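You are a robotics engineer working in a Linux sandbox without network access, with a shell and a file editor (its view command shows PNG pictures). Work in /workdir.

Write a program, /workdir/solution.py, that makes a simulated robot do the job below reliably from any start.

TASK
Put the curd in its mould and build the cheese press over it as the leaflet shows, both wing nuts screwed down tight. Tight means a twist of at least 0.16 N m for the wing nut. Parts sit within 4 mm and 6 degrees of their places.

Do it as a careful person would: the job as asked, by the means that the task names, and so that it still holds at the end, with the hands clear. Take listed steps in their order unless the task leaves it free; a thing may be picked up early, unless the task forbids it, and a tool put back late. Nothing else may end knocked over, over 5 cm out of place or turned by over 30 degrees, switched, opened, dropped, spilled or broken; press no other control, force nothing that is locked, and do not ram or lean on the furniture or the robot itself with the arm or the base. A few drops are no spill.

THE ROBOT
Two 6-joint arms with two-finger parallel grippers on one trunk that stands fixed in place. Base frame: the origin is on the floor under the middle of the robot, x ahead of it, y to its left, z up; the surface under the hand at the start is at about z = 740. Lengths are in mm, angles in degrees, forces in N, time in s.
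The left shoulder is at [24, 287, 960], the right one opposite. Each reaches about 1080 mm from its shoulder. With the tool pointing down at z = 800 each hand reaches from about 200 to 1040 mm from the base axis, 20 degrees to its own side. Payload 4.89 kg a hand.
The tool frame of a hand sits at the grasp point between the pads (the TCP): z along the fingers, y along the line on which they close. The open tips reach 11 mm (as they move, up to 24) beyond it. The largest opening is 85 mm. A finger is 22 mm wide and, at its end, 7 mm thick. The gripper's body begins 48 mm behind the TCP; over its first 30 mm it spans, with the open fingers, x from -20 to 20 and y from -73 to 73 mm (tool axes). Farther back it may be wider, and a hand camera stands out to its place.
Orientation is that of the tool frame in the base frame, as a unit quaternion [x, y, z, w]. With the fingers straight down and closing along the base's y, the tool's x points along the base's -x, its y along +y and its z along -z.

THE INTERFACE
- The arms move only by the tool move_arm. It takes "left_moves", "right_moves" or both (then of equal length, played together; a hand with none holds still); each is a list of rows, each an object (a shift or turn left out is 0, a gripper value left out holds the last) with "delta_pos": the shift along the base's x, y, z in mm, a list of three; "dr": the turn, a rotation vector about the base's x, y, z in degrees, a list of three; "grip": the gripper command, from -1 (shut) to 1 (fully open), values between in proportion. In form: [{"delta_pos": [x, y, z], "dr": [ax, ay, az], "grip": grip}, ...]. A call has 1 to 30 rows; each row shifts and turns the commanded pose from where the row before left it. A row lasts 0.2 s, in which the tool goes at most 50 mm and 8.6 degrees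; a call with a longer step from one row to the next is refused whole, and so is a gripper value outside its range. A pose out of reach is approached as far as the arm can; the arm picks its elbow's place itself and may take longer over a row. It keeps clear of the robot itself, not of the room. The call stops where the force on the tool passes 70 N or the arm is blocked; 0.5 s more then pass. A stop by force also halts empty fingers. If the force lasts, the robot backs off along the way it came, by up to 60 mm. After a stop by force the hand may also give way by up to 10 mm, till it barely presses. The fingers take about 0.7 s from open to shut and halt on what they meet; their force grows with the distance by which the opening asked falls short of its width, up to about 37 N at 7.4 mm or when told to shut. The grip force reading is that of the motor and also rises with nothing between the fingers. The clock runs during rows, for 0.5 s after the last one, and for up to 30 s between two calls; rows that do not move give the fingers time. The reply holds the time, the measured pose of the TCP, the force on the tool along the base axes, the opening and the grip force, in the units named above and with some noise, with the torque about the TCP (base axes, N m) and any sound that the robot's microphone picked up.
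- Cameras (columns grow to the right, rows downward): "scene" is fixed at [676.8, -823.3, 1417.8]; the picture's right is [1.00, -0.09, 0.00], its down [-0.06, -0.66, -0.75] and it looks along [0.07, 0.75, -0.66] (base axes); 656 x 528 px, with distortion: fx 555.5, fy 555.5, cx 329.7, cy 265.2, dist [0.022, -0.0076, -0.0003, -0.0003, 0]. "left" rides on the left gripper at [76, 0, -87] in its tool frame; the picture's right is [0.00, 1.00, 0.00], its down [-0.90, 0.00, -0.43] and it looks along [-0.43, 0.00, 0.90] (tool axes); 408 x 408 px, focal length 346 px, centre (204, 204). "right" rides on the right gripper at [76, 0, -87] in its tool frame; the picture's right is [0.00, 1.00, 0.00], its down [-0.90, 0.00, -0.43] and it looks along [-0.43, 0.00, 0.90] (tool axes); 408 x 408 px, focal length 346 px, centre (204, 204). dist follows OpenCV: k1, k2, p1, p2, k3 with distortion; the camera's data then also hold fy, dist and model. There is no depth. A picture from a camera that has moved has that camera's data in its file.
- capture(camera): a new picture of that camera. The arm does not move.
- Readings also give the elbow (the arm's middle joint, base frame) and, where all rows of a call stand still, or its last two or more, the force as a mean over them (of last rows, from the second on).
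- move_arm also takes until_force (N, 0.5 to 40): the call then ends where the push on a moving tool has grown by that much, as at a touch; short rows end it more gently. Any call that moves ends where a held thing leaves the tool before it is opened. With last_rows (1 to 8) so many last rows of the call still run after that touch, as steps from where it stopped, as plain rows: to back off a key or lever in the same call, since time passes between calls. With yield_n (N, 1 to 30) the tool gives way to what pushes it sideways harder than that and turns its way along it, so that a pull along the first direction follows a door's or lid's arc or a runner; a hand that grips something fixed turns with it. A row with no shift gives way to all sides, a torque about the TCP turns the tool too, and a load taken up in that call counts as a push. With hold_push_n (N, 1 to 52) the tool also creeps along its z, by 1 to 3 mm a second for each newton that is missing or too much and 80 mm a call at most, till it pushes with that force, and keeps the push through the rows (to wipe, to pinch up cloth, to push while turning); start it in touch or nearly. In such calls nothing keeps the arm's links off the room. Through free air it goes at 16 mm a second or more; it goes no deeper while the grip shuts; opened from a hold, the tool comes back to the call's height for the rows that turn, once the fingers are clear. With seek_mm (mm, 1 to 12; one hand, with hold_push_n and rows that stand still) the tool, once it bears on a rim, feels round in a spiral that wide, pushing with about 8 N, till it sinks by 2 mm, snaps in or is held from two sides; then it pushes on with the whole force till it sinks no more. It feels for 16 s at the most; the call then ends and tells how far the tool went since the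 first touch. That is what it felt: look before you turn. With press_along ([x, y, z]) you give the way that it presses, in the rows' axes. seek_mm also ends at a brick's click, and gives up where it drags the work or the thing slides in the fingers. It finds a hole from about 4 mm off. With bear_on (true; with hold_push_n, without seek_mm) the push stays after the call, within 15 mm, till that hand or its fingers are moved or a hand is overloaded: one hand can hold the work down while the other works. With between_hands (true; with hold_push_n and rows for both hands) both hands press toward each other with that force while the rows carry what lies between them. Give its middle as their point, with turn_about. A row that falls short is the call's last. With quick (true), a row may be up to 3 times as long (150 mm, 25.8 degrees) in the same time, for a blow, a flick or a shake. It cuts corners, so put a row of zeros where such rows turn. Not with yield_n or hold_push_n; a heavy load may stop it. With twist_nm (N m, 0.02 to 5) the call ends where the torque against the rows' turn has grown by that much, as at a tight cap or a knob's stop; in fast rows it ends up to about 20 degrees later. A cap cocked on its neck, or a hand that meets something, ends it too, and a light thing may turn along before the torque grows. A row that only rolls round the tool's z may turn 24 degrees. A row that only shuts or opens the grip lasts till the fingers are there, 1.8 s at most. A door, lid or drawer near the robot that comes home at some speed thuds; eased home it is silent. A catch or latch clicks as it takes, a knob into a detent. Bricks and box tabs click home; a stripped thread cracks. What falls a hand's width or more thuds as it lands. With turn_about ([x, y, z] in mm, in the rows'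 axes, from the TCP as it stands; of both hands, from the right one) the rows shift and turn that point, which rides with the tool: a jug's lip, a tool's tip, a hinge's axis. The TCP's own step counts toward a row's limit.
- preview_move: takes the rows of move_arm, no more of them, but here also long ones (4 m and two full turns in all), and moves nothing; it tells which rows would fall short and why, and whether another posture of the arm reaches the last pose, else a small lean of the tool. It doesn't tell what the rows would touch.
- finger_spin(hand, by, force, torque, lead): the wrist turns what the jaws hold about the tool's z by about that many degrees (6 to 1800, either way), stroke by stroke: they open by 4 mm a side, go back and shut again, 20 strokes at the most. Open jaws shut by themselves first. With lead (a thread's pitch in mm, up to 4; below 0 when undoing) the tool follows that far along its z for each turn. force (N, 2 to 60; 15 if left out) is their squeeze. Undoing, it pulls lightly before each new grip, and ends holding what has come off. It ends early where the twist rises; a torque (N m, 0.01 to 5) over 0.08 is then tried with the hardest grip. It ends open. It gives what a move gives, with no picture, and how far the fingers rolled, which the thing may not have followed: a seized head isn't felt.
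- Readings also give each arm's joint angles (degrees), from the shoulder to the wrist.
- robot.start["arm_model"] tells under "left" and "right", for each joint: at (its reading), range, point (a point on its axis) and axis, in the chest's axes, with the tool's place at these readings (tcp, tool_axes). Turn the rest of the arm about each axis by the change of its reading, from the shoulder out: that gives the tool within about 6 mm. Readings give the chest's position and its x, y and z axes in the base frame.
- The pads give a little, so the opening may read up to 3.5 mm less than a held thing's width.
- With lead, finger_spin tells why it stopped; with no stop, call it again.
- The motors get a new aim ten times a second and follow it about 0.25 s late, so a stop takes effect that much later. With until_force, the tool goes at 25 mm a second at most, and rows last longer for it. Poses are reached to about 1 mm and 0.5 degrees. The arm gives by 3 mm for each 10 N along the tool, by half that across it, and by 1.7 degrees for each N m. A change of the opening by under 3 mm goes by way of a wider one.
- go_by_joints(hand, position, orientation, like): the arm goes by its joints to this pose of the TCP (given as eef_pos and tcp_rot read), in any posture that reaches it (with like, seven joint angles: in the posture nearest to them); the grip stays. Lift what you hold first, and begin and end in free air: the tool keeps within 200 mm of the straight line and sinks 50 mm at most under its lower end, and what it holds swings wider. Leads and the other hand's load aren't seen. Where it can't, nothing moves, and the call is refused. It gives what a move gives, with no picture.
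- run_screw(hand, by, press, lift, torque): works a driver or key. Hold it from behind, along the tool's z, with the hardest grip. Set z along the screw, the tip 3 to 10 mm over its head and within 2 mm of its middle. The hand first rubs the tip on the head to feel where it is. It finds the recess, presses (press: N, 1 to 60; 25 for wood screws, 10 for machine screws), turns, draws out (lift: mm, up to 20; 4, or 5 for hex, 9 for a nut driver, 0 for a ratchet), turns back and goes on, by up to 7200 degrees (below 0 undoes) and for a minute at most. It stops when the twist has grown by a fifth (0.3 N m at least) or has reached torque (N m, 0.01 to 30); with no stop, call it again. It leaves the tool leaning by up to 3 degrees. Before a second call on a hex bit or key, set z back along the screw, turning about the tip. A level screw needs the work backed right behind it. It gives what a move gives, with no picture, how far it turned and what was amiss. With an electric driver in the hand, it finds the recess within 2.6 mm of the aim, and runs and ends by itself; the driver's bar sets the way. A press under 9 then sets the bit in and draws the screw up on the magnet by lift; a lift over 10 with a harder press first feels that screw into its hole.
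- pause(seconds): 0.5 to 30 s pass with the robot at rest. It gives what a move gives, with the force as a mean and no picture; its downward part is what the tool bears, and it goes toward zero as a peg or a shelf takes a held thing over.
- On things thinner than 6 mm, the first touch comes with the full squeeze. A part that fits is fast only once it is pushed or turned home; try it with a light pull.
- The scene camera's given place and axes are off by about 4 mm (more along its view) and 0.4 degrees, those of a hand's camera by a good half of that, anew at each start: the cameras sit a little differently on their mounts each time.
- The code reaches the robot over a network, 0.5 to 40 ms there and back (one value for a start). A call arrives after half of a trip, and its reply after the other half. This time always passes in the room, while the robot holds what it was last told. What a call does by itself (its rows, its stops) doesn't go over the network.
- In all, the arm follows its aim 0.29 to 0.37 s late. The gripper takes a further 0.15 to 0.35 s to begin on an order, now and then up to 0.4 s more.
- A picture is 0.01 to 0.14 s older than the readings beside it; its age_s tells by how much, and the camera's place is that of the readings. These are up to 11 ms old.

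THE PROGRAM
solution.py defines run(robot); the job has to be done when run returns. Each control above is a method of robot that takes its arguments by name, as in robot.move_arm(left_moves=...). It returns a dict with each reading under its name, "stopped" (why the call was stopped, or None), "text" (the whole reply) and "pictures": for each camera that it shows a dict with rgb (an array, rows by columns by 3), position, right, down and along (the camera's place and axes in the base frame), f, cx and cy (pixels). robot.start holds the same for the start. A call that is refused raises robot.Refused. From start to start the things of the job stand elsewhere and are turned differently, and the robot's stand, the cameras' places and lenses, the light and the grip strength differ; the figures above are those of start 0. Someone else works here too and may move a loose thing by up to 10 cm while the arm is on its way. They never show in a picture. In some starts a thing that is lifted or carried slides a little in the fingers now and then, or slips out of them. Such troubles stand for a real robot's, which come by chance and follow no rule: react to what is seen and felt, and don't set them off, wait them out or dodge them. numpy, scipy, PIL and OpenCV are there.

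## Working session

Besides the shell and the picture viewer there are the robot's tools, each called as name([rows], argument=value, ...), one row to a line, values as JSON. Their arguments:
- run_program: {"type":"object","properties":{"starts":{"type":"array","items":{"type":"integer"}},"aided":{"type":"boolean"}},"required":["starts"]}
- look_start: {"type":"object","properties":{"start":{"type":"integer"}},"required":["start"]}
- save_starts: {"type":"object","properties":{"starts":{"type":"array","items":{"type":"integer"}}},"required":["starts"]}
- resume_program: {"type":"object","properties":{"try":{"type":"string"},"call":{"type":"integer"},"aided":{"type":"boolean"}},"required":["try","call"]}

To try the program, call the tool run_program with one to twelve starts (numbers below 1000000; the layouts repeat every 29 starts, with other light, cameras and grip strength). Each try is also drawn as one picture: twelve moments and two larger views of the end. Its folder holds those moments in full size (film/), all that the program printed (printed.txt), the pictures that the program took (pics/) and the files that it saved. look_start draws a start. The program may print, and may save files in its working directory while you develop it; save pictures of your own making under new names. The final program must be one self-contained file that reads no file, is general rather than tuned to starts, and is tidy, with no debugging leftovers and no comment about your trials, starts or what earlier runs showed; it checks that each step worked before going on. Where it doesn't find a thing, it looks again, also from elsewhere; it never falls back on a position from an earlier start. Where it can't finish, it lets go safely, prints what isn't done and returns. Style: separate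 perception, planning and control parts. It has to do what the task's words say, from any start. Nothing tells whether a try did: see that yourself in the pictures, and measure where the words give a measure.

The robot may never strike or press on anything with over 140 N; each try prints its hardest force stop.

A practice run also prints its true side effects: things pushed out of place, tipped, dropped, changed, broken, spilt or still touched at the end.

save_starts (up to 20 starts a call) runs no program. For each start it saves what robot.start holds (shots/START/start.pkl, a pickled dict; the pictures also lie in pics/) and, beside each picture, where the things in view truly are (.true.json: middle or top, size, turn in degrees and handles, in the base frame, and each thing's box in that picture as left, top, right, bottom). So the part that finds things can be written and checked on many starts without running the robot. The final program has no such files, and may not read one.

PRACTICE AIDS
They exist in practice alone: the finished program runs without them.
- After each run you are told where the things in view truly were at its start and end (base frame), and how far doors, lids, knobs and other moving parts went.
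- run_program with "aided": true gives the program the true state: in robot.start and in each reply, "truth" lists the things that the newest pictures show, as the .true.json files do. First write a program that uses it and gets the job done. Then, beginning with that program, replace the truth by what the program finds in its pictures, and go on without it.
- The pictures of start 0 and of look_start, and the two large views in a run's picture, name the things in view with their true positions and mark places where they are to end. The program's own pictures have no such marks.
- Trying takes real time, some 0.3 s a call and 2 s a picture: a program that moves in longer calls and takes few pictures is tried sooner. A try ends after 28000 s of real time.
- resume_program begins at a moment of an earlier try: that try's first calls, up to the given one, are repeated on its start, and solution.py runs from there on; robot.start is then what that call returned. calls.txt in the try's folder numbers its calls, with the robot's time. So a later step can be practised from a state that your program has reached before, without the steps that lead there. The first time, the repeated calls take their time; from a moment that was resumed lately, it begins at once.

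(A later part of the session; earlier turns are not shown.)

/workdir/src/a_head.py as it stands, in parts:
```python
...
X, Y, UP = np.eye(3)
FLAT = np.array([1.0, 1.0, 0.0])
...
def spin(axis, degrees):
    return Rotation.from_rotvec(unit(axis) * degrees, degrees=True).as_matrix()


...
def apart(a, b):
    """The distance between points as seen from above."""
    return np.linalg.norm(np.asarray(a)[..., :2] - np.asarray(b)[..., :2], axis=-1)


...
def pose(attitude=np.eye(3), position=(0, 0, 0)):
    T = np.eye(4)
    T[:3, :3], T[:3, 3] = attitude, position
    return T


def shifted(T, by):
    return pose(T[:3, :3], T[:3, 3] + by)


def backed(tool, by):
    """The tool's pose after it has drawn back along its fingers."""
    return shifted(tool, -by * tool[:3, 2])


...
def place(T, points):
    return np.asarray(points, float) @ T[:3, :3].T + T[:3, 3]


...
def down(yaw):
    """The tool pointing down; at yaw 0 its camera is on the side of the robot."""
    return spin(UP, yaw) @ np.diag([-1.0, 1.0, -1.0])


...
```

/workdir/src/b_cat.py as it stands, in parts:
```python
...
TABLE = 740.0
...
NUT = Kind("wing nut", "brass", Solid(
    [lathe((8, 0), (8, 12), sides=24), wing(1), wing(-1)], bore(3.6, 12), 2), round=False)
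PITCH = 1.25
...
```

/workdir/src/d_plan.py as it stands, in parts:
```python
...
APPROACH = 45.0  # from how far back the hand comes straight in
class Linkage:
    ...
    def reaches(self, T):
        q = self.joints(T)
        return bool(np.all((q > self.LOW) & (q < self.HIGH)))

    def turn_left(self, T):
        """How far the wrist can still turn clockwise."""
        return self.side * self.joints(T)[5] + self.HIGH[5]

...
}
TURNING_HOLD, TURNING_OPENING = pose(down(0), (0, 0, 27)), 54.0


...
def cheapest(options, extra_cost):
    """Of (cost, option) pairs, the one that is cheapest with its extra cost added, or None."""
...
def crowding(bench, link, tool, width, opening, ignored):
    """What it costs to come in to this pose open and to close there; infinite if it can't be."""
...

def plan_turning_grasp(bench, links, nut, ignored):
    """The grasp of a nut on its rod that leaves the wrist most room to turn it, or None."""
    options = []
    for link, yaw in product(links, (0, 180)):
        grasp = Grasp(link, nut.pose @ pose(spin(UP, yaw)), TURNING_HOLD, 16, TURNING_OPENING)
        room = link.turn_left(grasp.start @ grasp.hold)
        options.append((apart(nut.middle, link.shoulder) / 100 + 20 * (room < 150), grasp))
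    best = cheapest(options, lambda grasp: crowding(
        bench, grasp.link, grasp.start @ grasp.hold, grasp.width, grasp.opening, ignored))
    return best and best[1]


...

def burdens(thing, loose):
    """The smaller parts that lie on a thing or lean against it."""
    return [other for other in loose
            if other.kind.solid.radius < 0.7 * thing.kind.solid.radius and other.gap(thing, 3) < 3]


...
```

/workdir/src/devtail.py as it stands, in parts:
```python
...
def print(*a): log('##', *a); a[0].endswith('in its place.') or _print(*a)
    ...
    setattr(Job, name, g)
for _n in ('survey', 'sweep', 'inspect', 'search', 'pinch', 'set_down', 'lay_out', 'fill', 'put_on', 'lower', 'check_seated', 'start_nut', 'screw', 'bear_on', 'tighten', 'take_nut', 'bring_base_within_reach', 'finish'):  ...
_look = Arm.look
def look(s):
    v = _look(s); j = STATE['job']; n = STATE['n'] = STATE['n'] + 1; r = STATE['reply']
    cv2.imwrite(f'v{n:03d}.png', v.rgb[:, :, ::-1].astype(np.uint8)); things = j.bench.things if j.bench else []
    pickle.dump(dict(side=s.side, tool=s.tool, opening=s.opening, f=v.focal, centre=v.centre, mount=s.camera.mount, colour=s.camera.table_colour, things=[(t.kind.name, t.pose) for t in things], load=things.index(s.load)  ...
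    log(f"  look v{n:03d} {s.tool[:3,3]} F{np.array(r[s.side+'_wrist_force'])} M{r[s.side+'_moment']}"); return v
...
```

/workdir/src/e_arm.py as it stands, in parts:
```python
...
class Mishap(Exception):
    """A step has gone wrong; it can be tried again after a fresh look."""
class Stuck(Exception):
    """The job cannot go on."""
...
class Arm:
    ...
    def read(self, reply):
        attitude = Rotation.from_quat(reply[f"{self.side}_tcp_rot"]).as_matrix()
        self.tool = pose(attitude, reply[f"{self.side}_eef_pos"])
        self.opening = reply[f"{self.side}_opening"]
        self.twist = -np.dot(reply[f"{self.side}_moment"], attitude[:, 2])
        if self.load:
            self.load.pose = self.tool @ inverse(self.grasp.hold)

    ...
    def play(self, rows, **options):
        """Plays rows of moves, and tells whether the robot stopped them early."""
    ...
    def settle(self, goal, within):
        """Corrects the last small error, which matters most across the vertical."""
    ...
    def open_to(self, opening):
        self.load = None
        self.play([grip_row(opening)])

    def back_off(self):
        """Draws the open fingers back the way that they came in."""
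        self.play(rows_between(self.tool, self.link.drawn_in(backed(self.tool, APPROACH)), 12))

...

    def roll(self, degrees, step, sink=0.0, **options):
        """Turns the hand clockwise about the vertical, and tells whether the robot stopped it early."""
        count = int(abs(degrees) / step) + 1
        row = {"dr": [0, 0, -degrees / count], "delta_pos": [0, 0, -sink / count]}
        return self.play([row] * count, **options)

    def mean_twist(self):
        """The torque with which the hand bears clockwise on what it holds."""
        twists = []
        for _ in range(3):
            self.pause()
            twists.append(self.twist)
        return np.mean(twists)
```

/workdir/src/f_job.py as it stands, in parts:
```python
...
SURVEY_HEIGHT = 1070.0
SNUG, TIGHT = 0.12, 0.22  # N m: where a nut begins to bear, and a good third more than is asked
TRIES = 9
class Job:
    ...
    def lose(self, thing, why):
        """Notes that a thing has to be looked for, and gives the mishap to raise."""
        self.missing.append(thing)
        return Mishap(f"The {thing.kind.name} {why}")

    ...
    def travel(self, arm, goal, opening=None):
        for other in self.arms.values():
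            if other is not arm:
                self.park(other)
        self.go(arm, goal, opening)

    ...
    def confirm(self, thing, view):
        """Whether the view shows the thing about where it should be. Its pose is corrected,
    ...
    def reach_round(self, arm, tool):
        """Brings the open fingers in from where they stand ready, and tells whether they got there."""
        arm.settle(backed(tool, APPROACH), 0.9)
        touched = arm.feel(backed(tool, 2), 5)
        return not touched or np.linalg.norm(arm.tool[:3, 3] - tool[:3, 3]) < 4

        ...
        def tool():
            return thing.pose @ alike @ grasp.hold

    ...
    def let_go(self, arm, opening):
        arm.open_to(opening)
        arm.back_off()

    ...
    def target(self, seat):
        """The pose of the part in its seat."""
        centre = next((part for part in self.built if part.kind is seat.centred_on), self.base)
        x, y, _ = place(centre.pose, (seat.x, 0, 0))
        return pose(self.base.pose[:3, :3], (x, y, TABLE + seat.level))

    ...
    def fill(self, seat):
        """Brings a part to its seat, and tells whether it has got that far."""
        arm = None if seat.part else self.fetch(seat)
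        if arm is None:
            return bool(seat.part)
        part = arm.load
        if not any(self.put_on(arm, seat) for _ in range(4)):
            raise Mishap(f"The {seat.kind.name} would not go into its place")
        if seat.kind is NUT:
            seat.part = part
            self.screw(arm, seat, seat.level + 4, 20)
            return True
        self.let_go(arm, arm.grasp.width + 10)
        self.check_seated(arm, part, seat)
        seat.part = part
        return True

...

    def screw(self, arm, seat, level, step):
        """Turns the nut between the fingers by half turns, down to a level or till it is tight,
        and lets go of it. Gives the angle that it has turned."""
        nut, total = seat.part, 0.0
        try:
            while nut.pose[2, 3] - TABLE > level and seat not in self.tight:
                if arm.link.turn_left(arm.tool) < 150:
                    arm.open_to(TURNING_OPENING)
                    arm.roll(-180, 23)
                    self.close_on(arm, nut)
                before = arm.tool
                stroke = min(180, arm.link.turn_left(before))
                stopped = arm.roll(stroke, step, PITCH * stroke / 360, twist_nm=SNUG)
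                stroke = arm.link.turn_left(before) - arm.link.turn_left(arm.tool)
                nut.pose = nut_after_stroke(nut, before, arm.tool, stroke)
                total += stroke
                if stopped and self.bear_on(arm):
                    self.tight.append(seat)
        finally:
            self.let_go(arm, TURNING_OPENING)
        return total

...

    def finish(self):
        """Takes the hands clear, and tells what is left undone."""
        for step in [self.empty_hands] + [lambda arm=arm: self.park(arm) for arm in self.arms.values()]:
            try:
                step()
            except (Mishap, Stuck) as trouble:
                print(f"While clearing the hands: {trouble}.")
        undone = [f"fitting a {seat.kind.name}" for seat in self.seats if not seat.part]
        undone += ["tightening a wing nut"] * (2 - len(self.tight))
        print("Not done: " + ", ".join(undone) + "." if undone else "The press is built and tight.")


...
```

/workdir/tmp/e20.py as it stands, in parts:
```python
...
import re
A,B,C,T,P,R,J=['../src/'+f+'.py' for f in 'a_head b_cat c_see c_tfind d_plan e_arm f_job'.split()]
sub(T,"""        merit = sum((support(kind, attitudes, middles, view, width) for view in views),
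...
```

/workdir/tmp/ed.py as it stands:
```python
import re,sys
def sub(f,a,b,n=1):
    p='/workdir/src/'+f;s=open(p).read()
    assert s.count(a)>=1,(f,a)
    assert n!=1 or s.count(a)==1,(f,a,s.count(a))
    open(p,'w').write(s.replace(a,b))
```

```bash
cd /workdir/tmp && cat > e21.py <<'E'
from ed import sub
import re
A,B,C,T,P,R,J=['../src/'+f+'.py' for f in 'a_head b_cat c_see c_tfind d_plan e_arm f_job'.split()]
s=open(J).read()
a=s.index("    def screw(self");b=s.index("    def finish(self")
s=s[:a]+'''    def screw(self, arm, seat, strokes, step):
        """Cranks a nut round by its wings, half a turn a stroke, till it is tight at the latest."""
        nut, link = seat.part, arm.link
        try:
            for _ in range(strokes):
                start = plan_stroke(link, nut)
                arm.open_to(WINGS_CLEAR)
                arm.roll(link.turn_left(arm.tool) - link.turn_left(start), 23)
                arm.settle(start, 0.7)
                arm.open_to(CRANK_OPENING)
                tight = arm.roll(link.turn_left(arm.tool), step, twist_nm=SNUG) and self.bear_on(arm)
                turn = max(0, link.turn_left(start) - link.turn_left(arm.tool) - CRANK_LAG)
                sink = min(PITCH * turn / 360, nut.pose[2, 3] - TABLE - seat.level)
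                nut.pose = nut.pose @ pose(spin(UP, -turn), -sink * UP)
                if turn > 20:
                    self.tight.clear()
                if tight:
                    self.tight.append(seat)
                    return
        finally:
            self.let_go(arm, WINGS_CLEAR)

    def bear_on(self, arm):
        """Turns the nut on by small steps, and tells whether it comes to hold against the full twist."""
        for _ in range(16):
            if arm.twist > TIGHT and arm.mean_twist() > TIGHT:
                print(f"A wing nut holds against {arm.twist:.2f} N m.")
                return True
            arm.roll(min(1.5, arm.link.turn_left(arm.tool)), 2)
        if arm.mean_twist() > SNUG and arm.link.turn_left(arm.tool) > 3:
            raise Mishap("The press gives way to the twist")
        return False

    def tighten(self):
        """Turns the two nuts in turn, so that the bars stay level, till neither gives any more."""
        nuts = [seat for seat in self.seats if seat.kind is NUT]
        for seat in nuts * 5:
            if seat not in self.tight:
                self.screw(self.reach_nut(seat), seat, 4, 4)
        return len(self.tight) == len(nuts)

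    def reach_nut(self, seat):
        """Brings open fingers round a nut that is on its rod, and gives the arm that they are on."""
        nut = seat.part
        link = plan_cranking_arm(self.bench, self.arms, nut, self.built)
        if link is None:
            raise Stuck("no hand can reach a wing nut")
        arm = self.arms[link]
        self.travel(arm, backed(plan_stroke(link, nut), APPROACH), WINGS_CLEAR)
        if not self.confirm(self.base, arm.look()):
            raise self.lose(self.base, "is no longer where it was")
        nut.pose = shifted(nut.pose, (self.target(seat) - nut.pose)[:3, 3] * FLAT)
        if not self.reach_round(arm, pose(arm.tool[:3, :3], place(nut.pose, CRANK_HOLD[:3, 3]))):
            arm.back_off()
            raise Mishap("The fingers have met the wing nut")
        return arm

'''+s[b:]
open(J,'w').write(s)
sub(J,"self.screw(arm, seat, seat.level + 4, 20)","self.screw(arm, seat, 6, 15)")
sub(J,"SNUG, TIGHT = 0.12, 0.22  # N m: where a nut begins to bear, and a good third more than is asked","SNUG, TIGHT = 0.12, 0.25  # N m: where a nut begins to bear, and half as much again as is asked")
s=open(P).read()
a=s.index("def plan_turning_grasp(");b=s.index("def burdens(")
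s=s[:a]+'''def plan_stroke(link, nut):
    """The pose astride a nut's wings that leaves the wrist most room to turn it."""
    tools = [nut.pose @ pose(spin(UP, yaw)) @ CRANK_HOLD for yaw in (0, 180)]
    return max(tools, key=lambda tool: link.turn_left(tool) * link.reaches(tool))


def plan_cranking_arm(bench, links, nut, ignored):
    """The arm that best reaches a nut on its rod, or None."""
    options = [(apart(nut.middle, link.shoulder) / 100, link) for link in links]
    best = cheapest(options, lambda link: crowding(
        bench, link, plan_stroke(link, nut), CRANK_OPENING, WINGS_CLEAR, ignored))
    return best and best[1]


'''+s[b:]
open(P,'w').write(s)
sub(P,"TURNING_HOLD, TURNING_OPENING = pose(down(0), (0, 0, 27)), 54.0\n","""
# A nut on its rod isn't squeezed, for an off-centre grip would rock the press. The pads stand
# loosely beside the hub, and their edges take the wings along after a lag.
CRANK_HOLD, CRANK_OPENING, CRANK_LAG = pose(down(0), (0, 0, 27)), 21.0, 37.0
WINGS_CLEAR = 54.0  # the opening at which the hand turns freely round the wings
""")
sub(R,'''    def roll(self, degrees, step, sink=0.0, **options):''','''    def roll(self, degrees, step, **options):''')
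sub(R,'''        row = {"dr": [0, 0, -degrees / count], "delta_pos": [0, 0, -sink / count]}
        return self.play([row] * count, **options)''','''        return self.play([{"dr": [0, 0, -degrees / count]}] * count, **options)''')
E
python3 e21.py; cd ..; sed -i "s/'take_nut'/'reach_nut'/" src/devtail.py; cat mk.sh; grep -n '> fill  wing\|> fill wing\|> tighten' runs/018_start10/log.txt | head; grep -n 'start_nut' runs/018_start10/log.txt; sed -n '560,566p' runs/018_start10/calls.txt | cut -c1-150; wc -l runs/018_start10/calls.txt
```

```text
#!/bin/bash
# mk.sh [dev] : assembles solution.py
cd /workdir && cat src/[a-f]_*.py > solution.py && { [ "$1" = dev ] && cat src/devtail.py >> solution.py; python3 -c "import ast;ast.parse(open('solution.py').read())" && wc -l solution.py; }
633: 910.1 c532 > fill wing nut
699:1018.7 c593 > fill wing nut
729:1068.2 c621 > fill wing nut
806:1189.4 c693 > tighten
856:1317.2 c774 > tighten
655: 942.7 c550 > start_nut  wing nut
756:1112.4 c644 > start_nut  wing nut
560 958.2 s move_arm
561 959.8 s move_arm
562 962.5 s move_arm
563 963.9 s move_arm
564 966.2 s move_arm
565 967.8 s move_arm
566 970.5 s move_arm
1021 runs/018_start10/calls.txt
```

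```bash
cd /workdir && ls && wc -l src/*.py
```

```text
dev.py
explib.py
f.sh
geo.py
lg.sh
mk.sh
mont.py
pics
runs
shots
solution.py
src
start0
tmp
truth.py
   172 src/a_head.py
   157 src/b_cat.py
   243 src/c_see.py
   280 src/c_tfind.py
   450 src/d_plan.py
    43 src/devarm.py
    62 src/devtail.py
   115 src/e_arm.py
   522 src/f_job.py
    92 src/kin.py
    77 src/t1.py
    19 src/t2.py
    40 src/t3.py
    34 src/t4.py
    25 src/t5.py
  2331 total
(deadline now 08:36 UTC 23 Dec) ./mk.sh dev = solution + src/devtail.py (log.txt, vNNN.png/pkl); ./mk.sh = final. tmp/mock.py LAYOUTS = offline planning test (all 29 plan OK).
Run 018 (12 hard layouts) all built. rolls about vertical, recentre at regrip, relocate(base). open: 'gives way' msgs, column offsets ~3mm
```

```bash
cd /workdir && cat src/f_job.py
```

```text
SURVEY = [(545, 150), (790, 150), (790, 430), (545, 430)]  # for the left arm; mirrored for the right
SURVEY_HEIGHT = 1070.0
SNUG, TIGHT = 0.12, 0.25  # N m: where a nut begins to bear, and half as much again as is asked
TRIES = 9


class Job:
    """Finds the parts and builds the press, mending what goes wrong on the way."""

    def __init__(self, robot):
        self.arms = {arm.link: arm for arm in (Arm(robot, "left"), Arm(robot, "right"))}
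        self.seats = leaflet()
        self.bench = None
        self.missing = []
        self.tight = []
        self.setbacks = 0

    def do(self):
        self.survey()
        self.persist(self.bring_base_within_reach)
        for seat in self.seats:
            self.persist(self.fill, seat)
            print(f"The {seat.kind.name} is in its place.")
        self.persist(self.tighten)

    def persist(self, step, *arguments):
        """Repeats a step till it tells that it is done, setting things right after each mishap."""
        self.setbacks = 0
        for _ in range(TRIES):
            try:
                self.recover()
                if step(*arguments):
                    return
            except Mishap as mishap:
                print(f"{mishap}.")
                self.setbacks += 1
        raise Stuck("a step has failed too often")

    def recover(self):
        """Empties the hands and finds whatever is no longer where it was."""
        self.empty_hands()
        while self.missing:
            thing = self.missing[0]
            if thing in self.bench.things:
                self.bench.things.remove(thing)
            self.update(thing, self.find_again(thing))
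            self.bench.things.append(self.missing.pop(0))

    def empty_hands(self):
        for arm in self.arms.values():
            if arm.load:
                arm.pause()
                self.missing += [arm.load] * (arm.load not in self.missing)
                if arm.opening < 1.5 or arm.feel(shifted(arm.tool, 25 * UP), 2 * FIRM):
                    self.let_go(arm, arm.grasp.opening)
                    continue
                arm.grasp.start = arm.load.pose
                goal = plan_rest(self.bench, arm.load, arm.grasp, arm.link)
                if goal is None:
                    raise Stuck(f"there is no room to put the {arm.load.kind.name} down")
                self.set_down(arm, goal)

    def lose(self, thing, why):
        """Notes that a thing has to be looked for, and gives the mishap to raise."""
        self.missing.append(thing)
        return Mishap(f"The {thing.kind.name} {why}")

    @property
    def base(self):
        return self.bench.all_of(BASE)[0]

    @property
    def built(self):
        return [seat.part for seat in self.seats if seat.part]

    @property
    def loose(self):
        return [thing for thing in self.bench.things
                if thing.kind in GRIPS and thing.kind is not BASE and thing not in self.built]

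    @property
    def sure(self):
        """The grade from which a sighting is believed; less is asked after each setback."""
        return max(0.35, 0.5 - 0.03 * self.setbacks)

    # Getting about

    def travel(self, arm, goal, opening=None):
        for other in self.arms.values():
            if other is not arm:
                self.park(other)
        self.go(arm, goal, opening)

    def go(self, arm, goal, opening):
        floor = TABLE + (45 if arm.load else 100) + 10 * self.setbacks
        if self.bench and self.bench.all_of(BASE):
            route = plan_route(self.bench, arm.link, arm.tool, goal,
                               max(arm.opening, opening or 0), floor, arm.load)
        else:
            route = plan_high_route(arm.link, arm.tool, goal)
        arm.follow(route, opening)

    def park(self, arm):
        spot_aside = pose(down(0), (450, 480 * arm.link.side, SURVEY_HEIGHT))
        if np.abs(arm.tool - spot_aside).max() > 20:
            self.go(arm, spot_aside, None)

    # Finding things

    def views_from(self, arm, tools):
        views = []
        for tool in tools:
            self.travel(arm, arm.link.drawn_in(tool), WIDE_OPEN)
            views.append(arm.look())
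        return views

    def sweep(self, number):
        """Pictures of the whole table; each further sweep takes them from other places and sides."""
        turn, shift = [(0, (20, 20)), (70, (-50, 70)), (-70, (40, -70))][number]
        views = []
        for link, arm in self.arms.items():
            views += self.views_from(arm, [
                pose(down(turn), (x + shift[0] * bool(number), link.side * y + shift[1], SURVEY_HEIGHT))
                for x, y in SURVEY])
        return views

    def survey(self):
        """Makes the map of the bench, and fits the cameras' mounts to the things on it."""
        wanted = {kind: 1 for kind in (BASE, BOARD, SAUCER, PAN, MOULD, CURD, FOLLOWER, PUSHER)}
        wanted.update({BAR: 2, WASHER: 2})
        views = self.sweep(0)
        for arm in self.arms.values():
            own = [view for view in views if view.camera is arm.camera]
            arm.camera.learn_colour(own)
            find_pads(own[0])
        bench = self.bench = Bench(views)
        bench.enter_standing(wanted, views)
        for number in (1, 2):
            if any(len(bench.all_of(kind)) < wanted[kind] for kind in wanted if kind is not WASHER):
                views += self.sweep(number)
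                bench.enter_standing(wanted, views)
        if not bench.all_of(BASE):
            raise Stuck("the base is nowhere to be seen")
        bench.enter_fixtures(views)
        near = []
        for link, arm in self.arms.items():
            near += self.views_from(arm, plan_calibration(link, self.base))
        fit([thing for thing in bench.things if thing.kind is not PEG], views + near, RESTING,
            bench.things, spans=(5, 4, 3, 3, 2, 2), cameras=[arm.camera for arm in self.arms.values()])
        for kind in dict.fromkeys(seat.kind for seat in self.seats):
            while len(bench.all_of(kind)) < sum(seat.kind is kind for seat in self.seats):
                bench.things.append(self.search(kind, views=views))

    def inspect(self, guess):
        """The thing near a guess, as pictures from several sides show it."""
        plans = {link: plan_views(self.bench, link, guess) for link in self.arms}
        link = min(plans, key=lambda link: apart(link.shoulder, guess.middle) - 300 * len(plans[link]))
        views = self.views_from(self.arms[link], plans[link])
        return recognise(guess, views, self.bench.things) if views else Thing(guess.kind, guess.pose)

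    def look_around(self, point):
        link = min(self.arms, key=lambda link: apart(link.shoulder, point))
        return self.views_from(self.arms[link], plan_lookouts(self.bench, link, point))

    def lookouts(self, near, views):
        """Sets of pictures to search in: those at hand, from around a point, and of the whole table."""
        if views:
            yield views
        if near is not None:
            yield self.look_around(near)
        for number in range(3):
            yield self.sweep(number)

    def search(self, kind, near=None, views=None):
        """A thing of this kind that the map doesn't hold yet."""
        finds = []
        for pictures in self.lookouts(near, views):
            for guess in self.bench.fresh_guesses(kind, pictures)[:3]:
                thing = self.inspect(guess)
                if not self.bench.is_taken(thing):
                    finds.append(thing)
                    if thing.quality > self.sure + 0.08:
                        return thing
        best = max(finds, key=lambda thing: thing.quality, default=None)
        if best is None or best.quality < self.sure - 0.05:
            raise Stuck(f"a {kind.name} is nowhere to be seen")
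        return best

    def find_again(self, thing):
        if thing.kind is BASE:
            seen = relocate(thing, self.built, self.look_around(thing.middle), self.bench.things)
            if seen.quality > self.sure - 0.1:
                return seen
        return self.search(thing.kind, thing.middle)

    def update(self, thing, seen):
        """Takes over a thing's new pose; what is built on the base goes along with it."""
        if thing.kind is BASE:
            ends = [seen.pose, seen.pose @ pose(spin(UP, 180))]
            seen.pose = max(ends, key=lambda end: end[:3, 0] @ thing.pose[:3, 0])
            for part in self.built:
                part.pose = seen.pose @ inverse(thing.pose) @ part.pose
        thing.pose, thing.quality = seen.pose, seen.quality

    def confirm(self, thing, view):
        """Whether the view shows the thing about where it should be. Its pose is corrected,
        unless a poor view merely agrees with it."""
        seen = refit(thing, [view], self.bench.things)
        agrees = apart(seen.corners, thing.corners).max() < 3.5
        if seen.quality > (0.62 if agrees else self.sure):
            self.update(thing, seen)
            return True
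        return agrees and seen.quality > 0.25

    # Handling things

    def reach_round(self, arm, tool):
        """Brings the open fingers in from where they stand ready, and tells whether they got there."""
        arm.settle(backed(tool, APPROACH), 0.9)
        touched = arm.feel(backed(tool, 2), 5)
        return not touched or np.linalg.norm(arm.tool[:3, 3] - tool[:3, 3]) < 4

    def pinch(self, thing, grasp):
        """Closes a hand on the thing, looking twice on the way in that it is still there."""
        arm, alike = self.arms[grasp.link], inverse(thing.pose) @ grasp.start

        def tool():
            return thing.pose @ alike @ grasp.hold

        self.travel(arm, backed(tool(), APPROACH), grasp.opening)
        if not self.confirm(thing, arm.look()):
            raise self.lose(thing, "is no longer where it was")
        self.bench.failed_grasps.append(tool())
        if not (self.reach_round(arm, tool()) and self.confirm(thing, arm.look())):
            arm.back_off()
            raise self.lose(thing, "is not between the fingers")
        arm.settle(tool(), 0.7)
        miss = place(inverse(arm.tool), tool()[:3, 3])
        arm.open_to(0)
        if not arm.is_pinching(grasp.width):
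            self.let_go(arm, grasp.opening)
            raise self.lose(thing, "did not sit right in the fingers")
        self.bench.failed_grasps.pop()
        grasp.hold = grasp.hold @ pose(position=-miss * [1, 0, 1] * (thing.kind is not PAN))
        return arm

    def pick_up(self, thing, grasp):
        arm = self.pinch(thing, grasp)
        arm.load, arm.grasp = thing, grasp
        if arm.feel(shifted(arm.tool, 15 * UP), 2 * FIRM):
            raise Mishap(f"The {thing.kind.name} does not come away")
        return arm

    def let_go(self, arm, opening):
        arm.open_to(opening)
        arm.back_off()

    def check_hold(self, arm, view):
        """Whether the view shows how the load sits in the fingers; if so, the grasp is corrected."""
        seen = refit_held(arm.load, view, self.bench.things)
        if seen.quality > self.sure - 0.1:
            arm.load.pose, arm.grasp.hold = seen.pose, inverse(seen.pose) @ arm.tool
        return arm.load.pose is seen.pose

    def sink(self, arm, level, force):
        """Lowers the load straight down to a level, and tells whether it has touched before that."""
        return arm.feel(shifted(arm.tool, UP * (TABLE + level - arm.load.pose[2, 3])), force)

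    def set_down(self, arm, goal):
        """Puts the load on the table, where it then has to be looked at afresh."""
        thing, grasp = arm.load, arm.grasp
        self.travel(arm, shifted(goal @ grasp.hold, 30 * UP))
        self.check_hold(arm, arm.look())
        arm.settle(shifted(goal @ grasp.hold, 25 * UP), 1.5)
        arm.feel(shifted(arm.tool, -30 * UP), LIGHT)
        self.missing += [thing] * (thing not in self.missing)
        self.let_go(arm, grasp.opening)
        seen = self.inspect_again(thing)
        if seen.quality > self.sure + 0.08:
            self.update(thing, seen)
            self.missing.remove(thing)

    def inspect_again(self, thing):
        self.bench.things.remove(thing)
        try:
            return self.inspect(Thing(thing.kind, levelled(thing.pose, thing.middle)))
        finally:
            self.bench.things.append(thing)

    def lay_out(self, thing, avoided=()):
        """Moves a part to open table, handy for the arm that will build it in; tells whether it could."""
        seat = next(seat for seat in self.seats if seat.kind is thing.kind and not seat.part)
        able = self.able(seat) or {link: apart(link.shoulder, self.base.middle) for link in self.arms}
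        plan = plan_laying_out(self.bench, self.arms, thing, min(able, key=able.get), avoided)
        if plan:
            self.set_down(self.pick_up(thing, plan[0]), plan[1])
        return bool(plan)

    # Building

    def bring_base_within_reach(self):
        """Draws the base nearer by one of its rods, if a hand can't get over the other."""
        base = self.base
        plan = plan_drag(self.bench, self.arms, base, self.loose)
        if plan is None:
            raise Stuck("the base is out of reach")
        shift, in_the_way = plan
        if not shift.any():
            return True
        if in_the_way:
            if not any(self.lay_out(thing, sweep_of(base, shift)) for thing in in_the_way):
                raise self.lose(in_the_way[0], "is in the way of the base")
            return False
        plan = plan_plain_grasp(self.bench, dict.fromkeys(self.arms, 0), base)
        if plan is None:
            raise Stuck("the base is out of reach")
        arm = self.pinch(base, plan[1])
        arm.feel(shifted(arm.tool, shift), 25)
        self.let_go(arm, plan[1].opening)
        base.pose = shifted(base.pose, shift)
        self.missing.append(base)
        return False

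    def target(self, seat):
        """The pose of the part in its seat."""
        centre = next((part for part in self.built if part.kind is seat.centred_on), self.base)
        x, y, _ = place(centre.pose, (seat.x, 0, 0))
        return pose(self.base.pose[:3, :3], (x, y, TABLE + seat.level))

    def able(self, seat):
        ignored = self.built + self.bench.all_of(seat.kind)
        return builders(self.bench, self.arms, seat, self.target(seat), ignored)

    def fetch(self, seat):
        """Picks up a part as it is built in and gives the arm; or moves one to make that possible."""
        able, loose = self.able(seat), self.loose
        if not able:
            raise Stuck(f"no hand can reach the place of the {seat.kind.name}")
        plans = {part: plan_plain_grasp(self.bench, able, part) for part in loose if part.kind is seat.kind}
        parts = sorted(plans, key=lambda part: (plans[part] or [100])[0] + 20 * len(burdens(part, loose)))
        part = parts[0]
        movers = burdens(part, loose)
        if not plans[part]:
            movers += parts + [other for other in loose if other not in parts and other.gap(part, 40) < 40]
        if any(self.lay_out(mover) for mover in movers):
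            return None
        if not plans[part]:
            raise self.lose(part, "lies where no hand can take it")
        return self.pick_up(part, plans[part][1])

    def fill(self, seat):
        """Brings a part to its seat, and tells whether it has got that far."""
        arm = None if seat.part else self.fetch(seat)
        if arm is None:
            return bool(seat.part)
        part = arm.load
        if not any(self.put_on(arm, seat) for _ in range(4)):
            raise Mishap(f"The {seat.kind.name} would not go into its place")
        if seat.kind is NUT:
            seat.part = part
            self.screw(arm, seat, 6, 15)
            return True
        self.let_go(arm, arm.grasp.width + 10)
        self.check_seated(arm, part, seat)
        seat.part = part
        return True

    def put_on(self, arm, seat):
        """One go at bringing the load from above into its seat; tells whether it is there."""
        part, grasp = arm.load, arm.grasp
        seating = seatings(self.bench, arm.link, seat, self.target(seat), grasp.hold, self.built + [part])
        if seating is None:
            raise Mishap(f"The {seat.kind.name} sits badly in the fingers")

        def tool_at(level):
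            goal = self.target(seat) @ pose(spin(UP, seating[1]))
            return shifted(goal @ grasp.hold, UP * (level - seat.level))

        self.travel(arm, tool_at(seat.entry + 24))
        view = arm.look()
        if not self.check_hold(arm, view):
            raise Mishap(f"The {seat.kind.name} has shifted in the fingers")
        if not self.confirm(self.base, view):
            raise self.lose(self.base, "is no longer where it was")
        if seat.centred_on is MOULD:
            self.confirm(self.built[1], view)
        if not arm.feel(tool_at(seat.entry + 3), LIGHT):
            arm.settle(tool_at(seat.entry + 3), 0.35 if seat.on_rod else 0.6)
            if self.start_nut(arm, seat) if seat.kind is NUT else self.lower(arm, seat, tool_at):
                return True
        if self.sink(arm, seat.entry + 15, 2 * FIRM):
            raise Mishap(f"The {seat.kind.name} is jammed")
        return False

    def lower(self, arm, seat, tool_at):
        """Lets the load down past its entry, and tells whether it has got as far as it should."""
        level = max(seat.level, seat.tips_above - lowest(arm.grasp.hold, arm.grasp.width))
        if seat.on_rod:
            if self.sink(arm, seat.entry - 9, LIGHT):
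                arm.seek()
        elif not self.sink(arm, level + 4, LIGHT):
            arm.settle(tool_at(level + 4), 0.5)
        rests = level == seat.level and not seat.x
        self.sink(arm, level - 3 * rests + 0.5, FIRM if seat.on_rod else LIGHT)
        if arm.load.pose[2, 3] - TABLE > level + 2.5:
            self.check_hold(arm, arm.look())
        return arm.load.pose[2, 3] - TABLE < level + 2.5

    def check_seated(self, arm, part, seat):
        """Makes sure by eye that the part sits in its place."""
        def is_seated():
            off = part.pose[:3, 3] - self.target(seat)[:3, 3]
            lean = 1.5 if part.kind is PAN else 5
            return apart(off, (0, 0)) < 3 and abs(off[2]) < 3 + 4 * bool(seat.x) and part.tilt < lean

        view = arm.look()
        self.confirm(self.base, view)
        part.pose = pose(levelled(part.pose, part.middle)[:3, :3], self.target(seat)[:3, 3])
        if part.kind is CURD and shows_top(part, view):
            return
        seen = refit(part, [view], self.bench.things)
        self.update(part, seen)
        if seen.quality > (0.7 if part.kind is PAN else 0.4) and is_seated():
            return
        seen = self.inspect_again(part)
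        if seen.quality < 0.3:
            raise self.lose(part, "is not to be seen in its place")
        self.update(part, seen)
        if not is_seated():
            raise Mishap(f"The {part.kind.name} is off its place")

    def start_nut(self, arm, seat):
        """Turns the nut on the rod's tip, and tells by a light pull whether the thread has caught."""
        self.sink(arm, seat.entry - 5, LIGHT)
        for _ in range(3):
            arm.roll(90, 16, hold_push_n=4)
        on_rod = arm.tool
        if not arm.feel(shifted(on_rod, 4 * UP), LIGHT):
            return False
        arm.play(rows_between(arm.tool, on_rod, 4))
        arm.load.pose = levelled(arm.load.pose, arm.load.pose[:3, 3])
        arm.load = None
        return True

    def screw(self, arm, seat, strokes, step):
        """Cranks a nut round by its wings, half a turn a stroke, till it is tight at the latest."""
        nut, link = seat.part, arm.link
        try:
            for _ in range(strokes):
                start = plan_stroke(link, nut)
                arm.open_to(WINGS_CLEAR)
                arm.roll(link.turn_left(arm.tool) - link.turn_left(start), 23)
                arm.settle(start, 0.7)
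                arm.open_to(CRANK_OPENING)
                tight = arm.roll(link.turn_left(arm.tool), step, twist_nm=SNUG) and self.bear_on(arm)
                turn = max(0, link.turn_left(start) - link.turn_left(arm.tool) - CRANK_LAG)
                sink = min(PITCH * turn / 360, nut.pose[2, 3] - TABLE - seat.level)
                nut.pose = nut.pose @ pose(spin(UP, -turn), -sink * UP)
                if turn > 20:
                    self.tight.clear()
                if tight:
                    self.tight.append(seat)
                    return
        finally:
            self.let_go(arm, WINGS_CLEAR)

    def bear_on(self, arm):
        """Turns the nut on by small steps, and tells whether it comes to hold against the full twist."""
        for _ in range(16):
            if arm.twist > TIGHT and arm.mean_twist() > TIGHT:
                print(f"A wing nut holds against {arm.twist:.2f} N m.")
                return True
            arm.roll(min(1.5, arm.link.turn_left(arm.tool)), 2)
        if arm.mean_twist() > SNUG and arm.link.turn_left(arm.tool) > 3:
            raise Mishap("The press gives way to the twist")
        return False

    def tighten(self):
        """Turns the two nuts in turn, so that the bars stay level, till neither gives any more."""
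        nuts = [seat for seat in self.seats if seat.kind is NUT]
        for seat in nuts * 5:
            if seat not in self.tight:
                self.screw(self.reach_nut(seat), seat, 4, 4)
        return len(self.tight) == len(nuts)

    def reach_nut(self, seat):
        """Brings open fingers round a nut that is on its rod, and gives the arm that they are on."""
        nut = seat.part
        link = plan_cranking_arm(self.bench, self.arms, nut, self.built)
        if link is None:
            raise Stuck("no hand can reach a wing nut")
        arm = self.arms[link]
        self.travel(arm, backed(plan_stroke(link, nut), APPROACH), WINGS_CLEAR)
        if not self.confirm(self.base, arm.look()):
            raise self.lose(self.base, "is no longer where it was")
        nut.pose = shifted(nut.pose, (self.target(seat) - nut.pose)[:3, 3] * FLAT)
        if not self.reach_round(arm, pose(arm.tool[:3, :3], place(nut.pose, CRANK_HOLD[:3, 3]))):
            arm.back_off()
            raise Mishap("The fingers have met the wing nut")
        return arm

    def finish(self):
        """Takes the hands clear, and tells what is left undone."""
        for step in [self.empty_hands] + [lambda arm=arm: self.park(arm) for arm in self.arms.values()]:
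            try:
                step()
            except (Mishap, Stuck) as trouble:
                print(f"While clearing the hands: {trouble}.")
        undone = [f"fitting a {seat.kind.name}" for seat in self.seats if not seat.part]
        undone += ["tightening a wing nut"] * (2 - len(self.tight))
        print("Not done: " + ", ".join(undone) + "." if undone else "The press is built and tight.")


def run(robot):
    job = Job(robot)
    try:
        job.do()
    except (Mishap, Stuck, robot.Refused) as reason:
        print(f"The job has to stop: {reason}.")
    job.finish()
```

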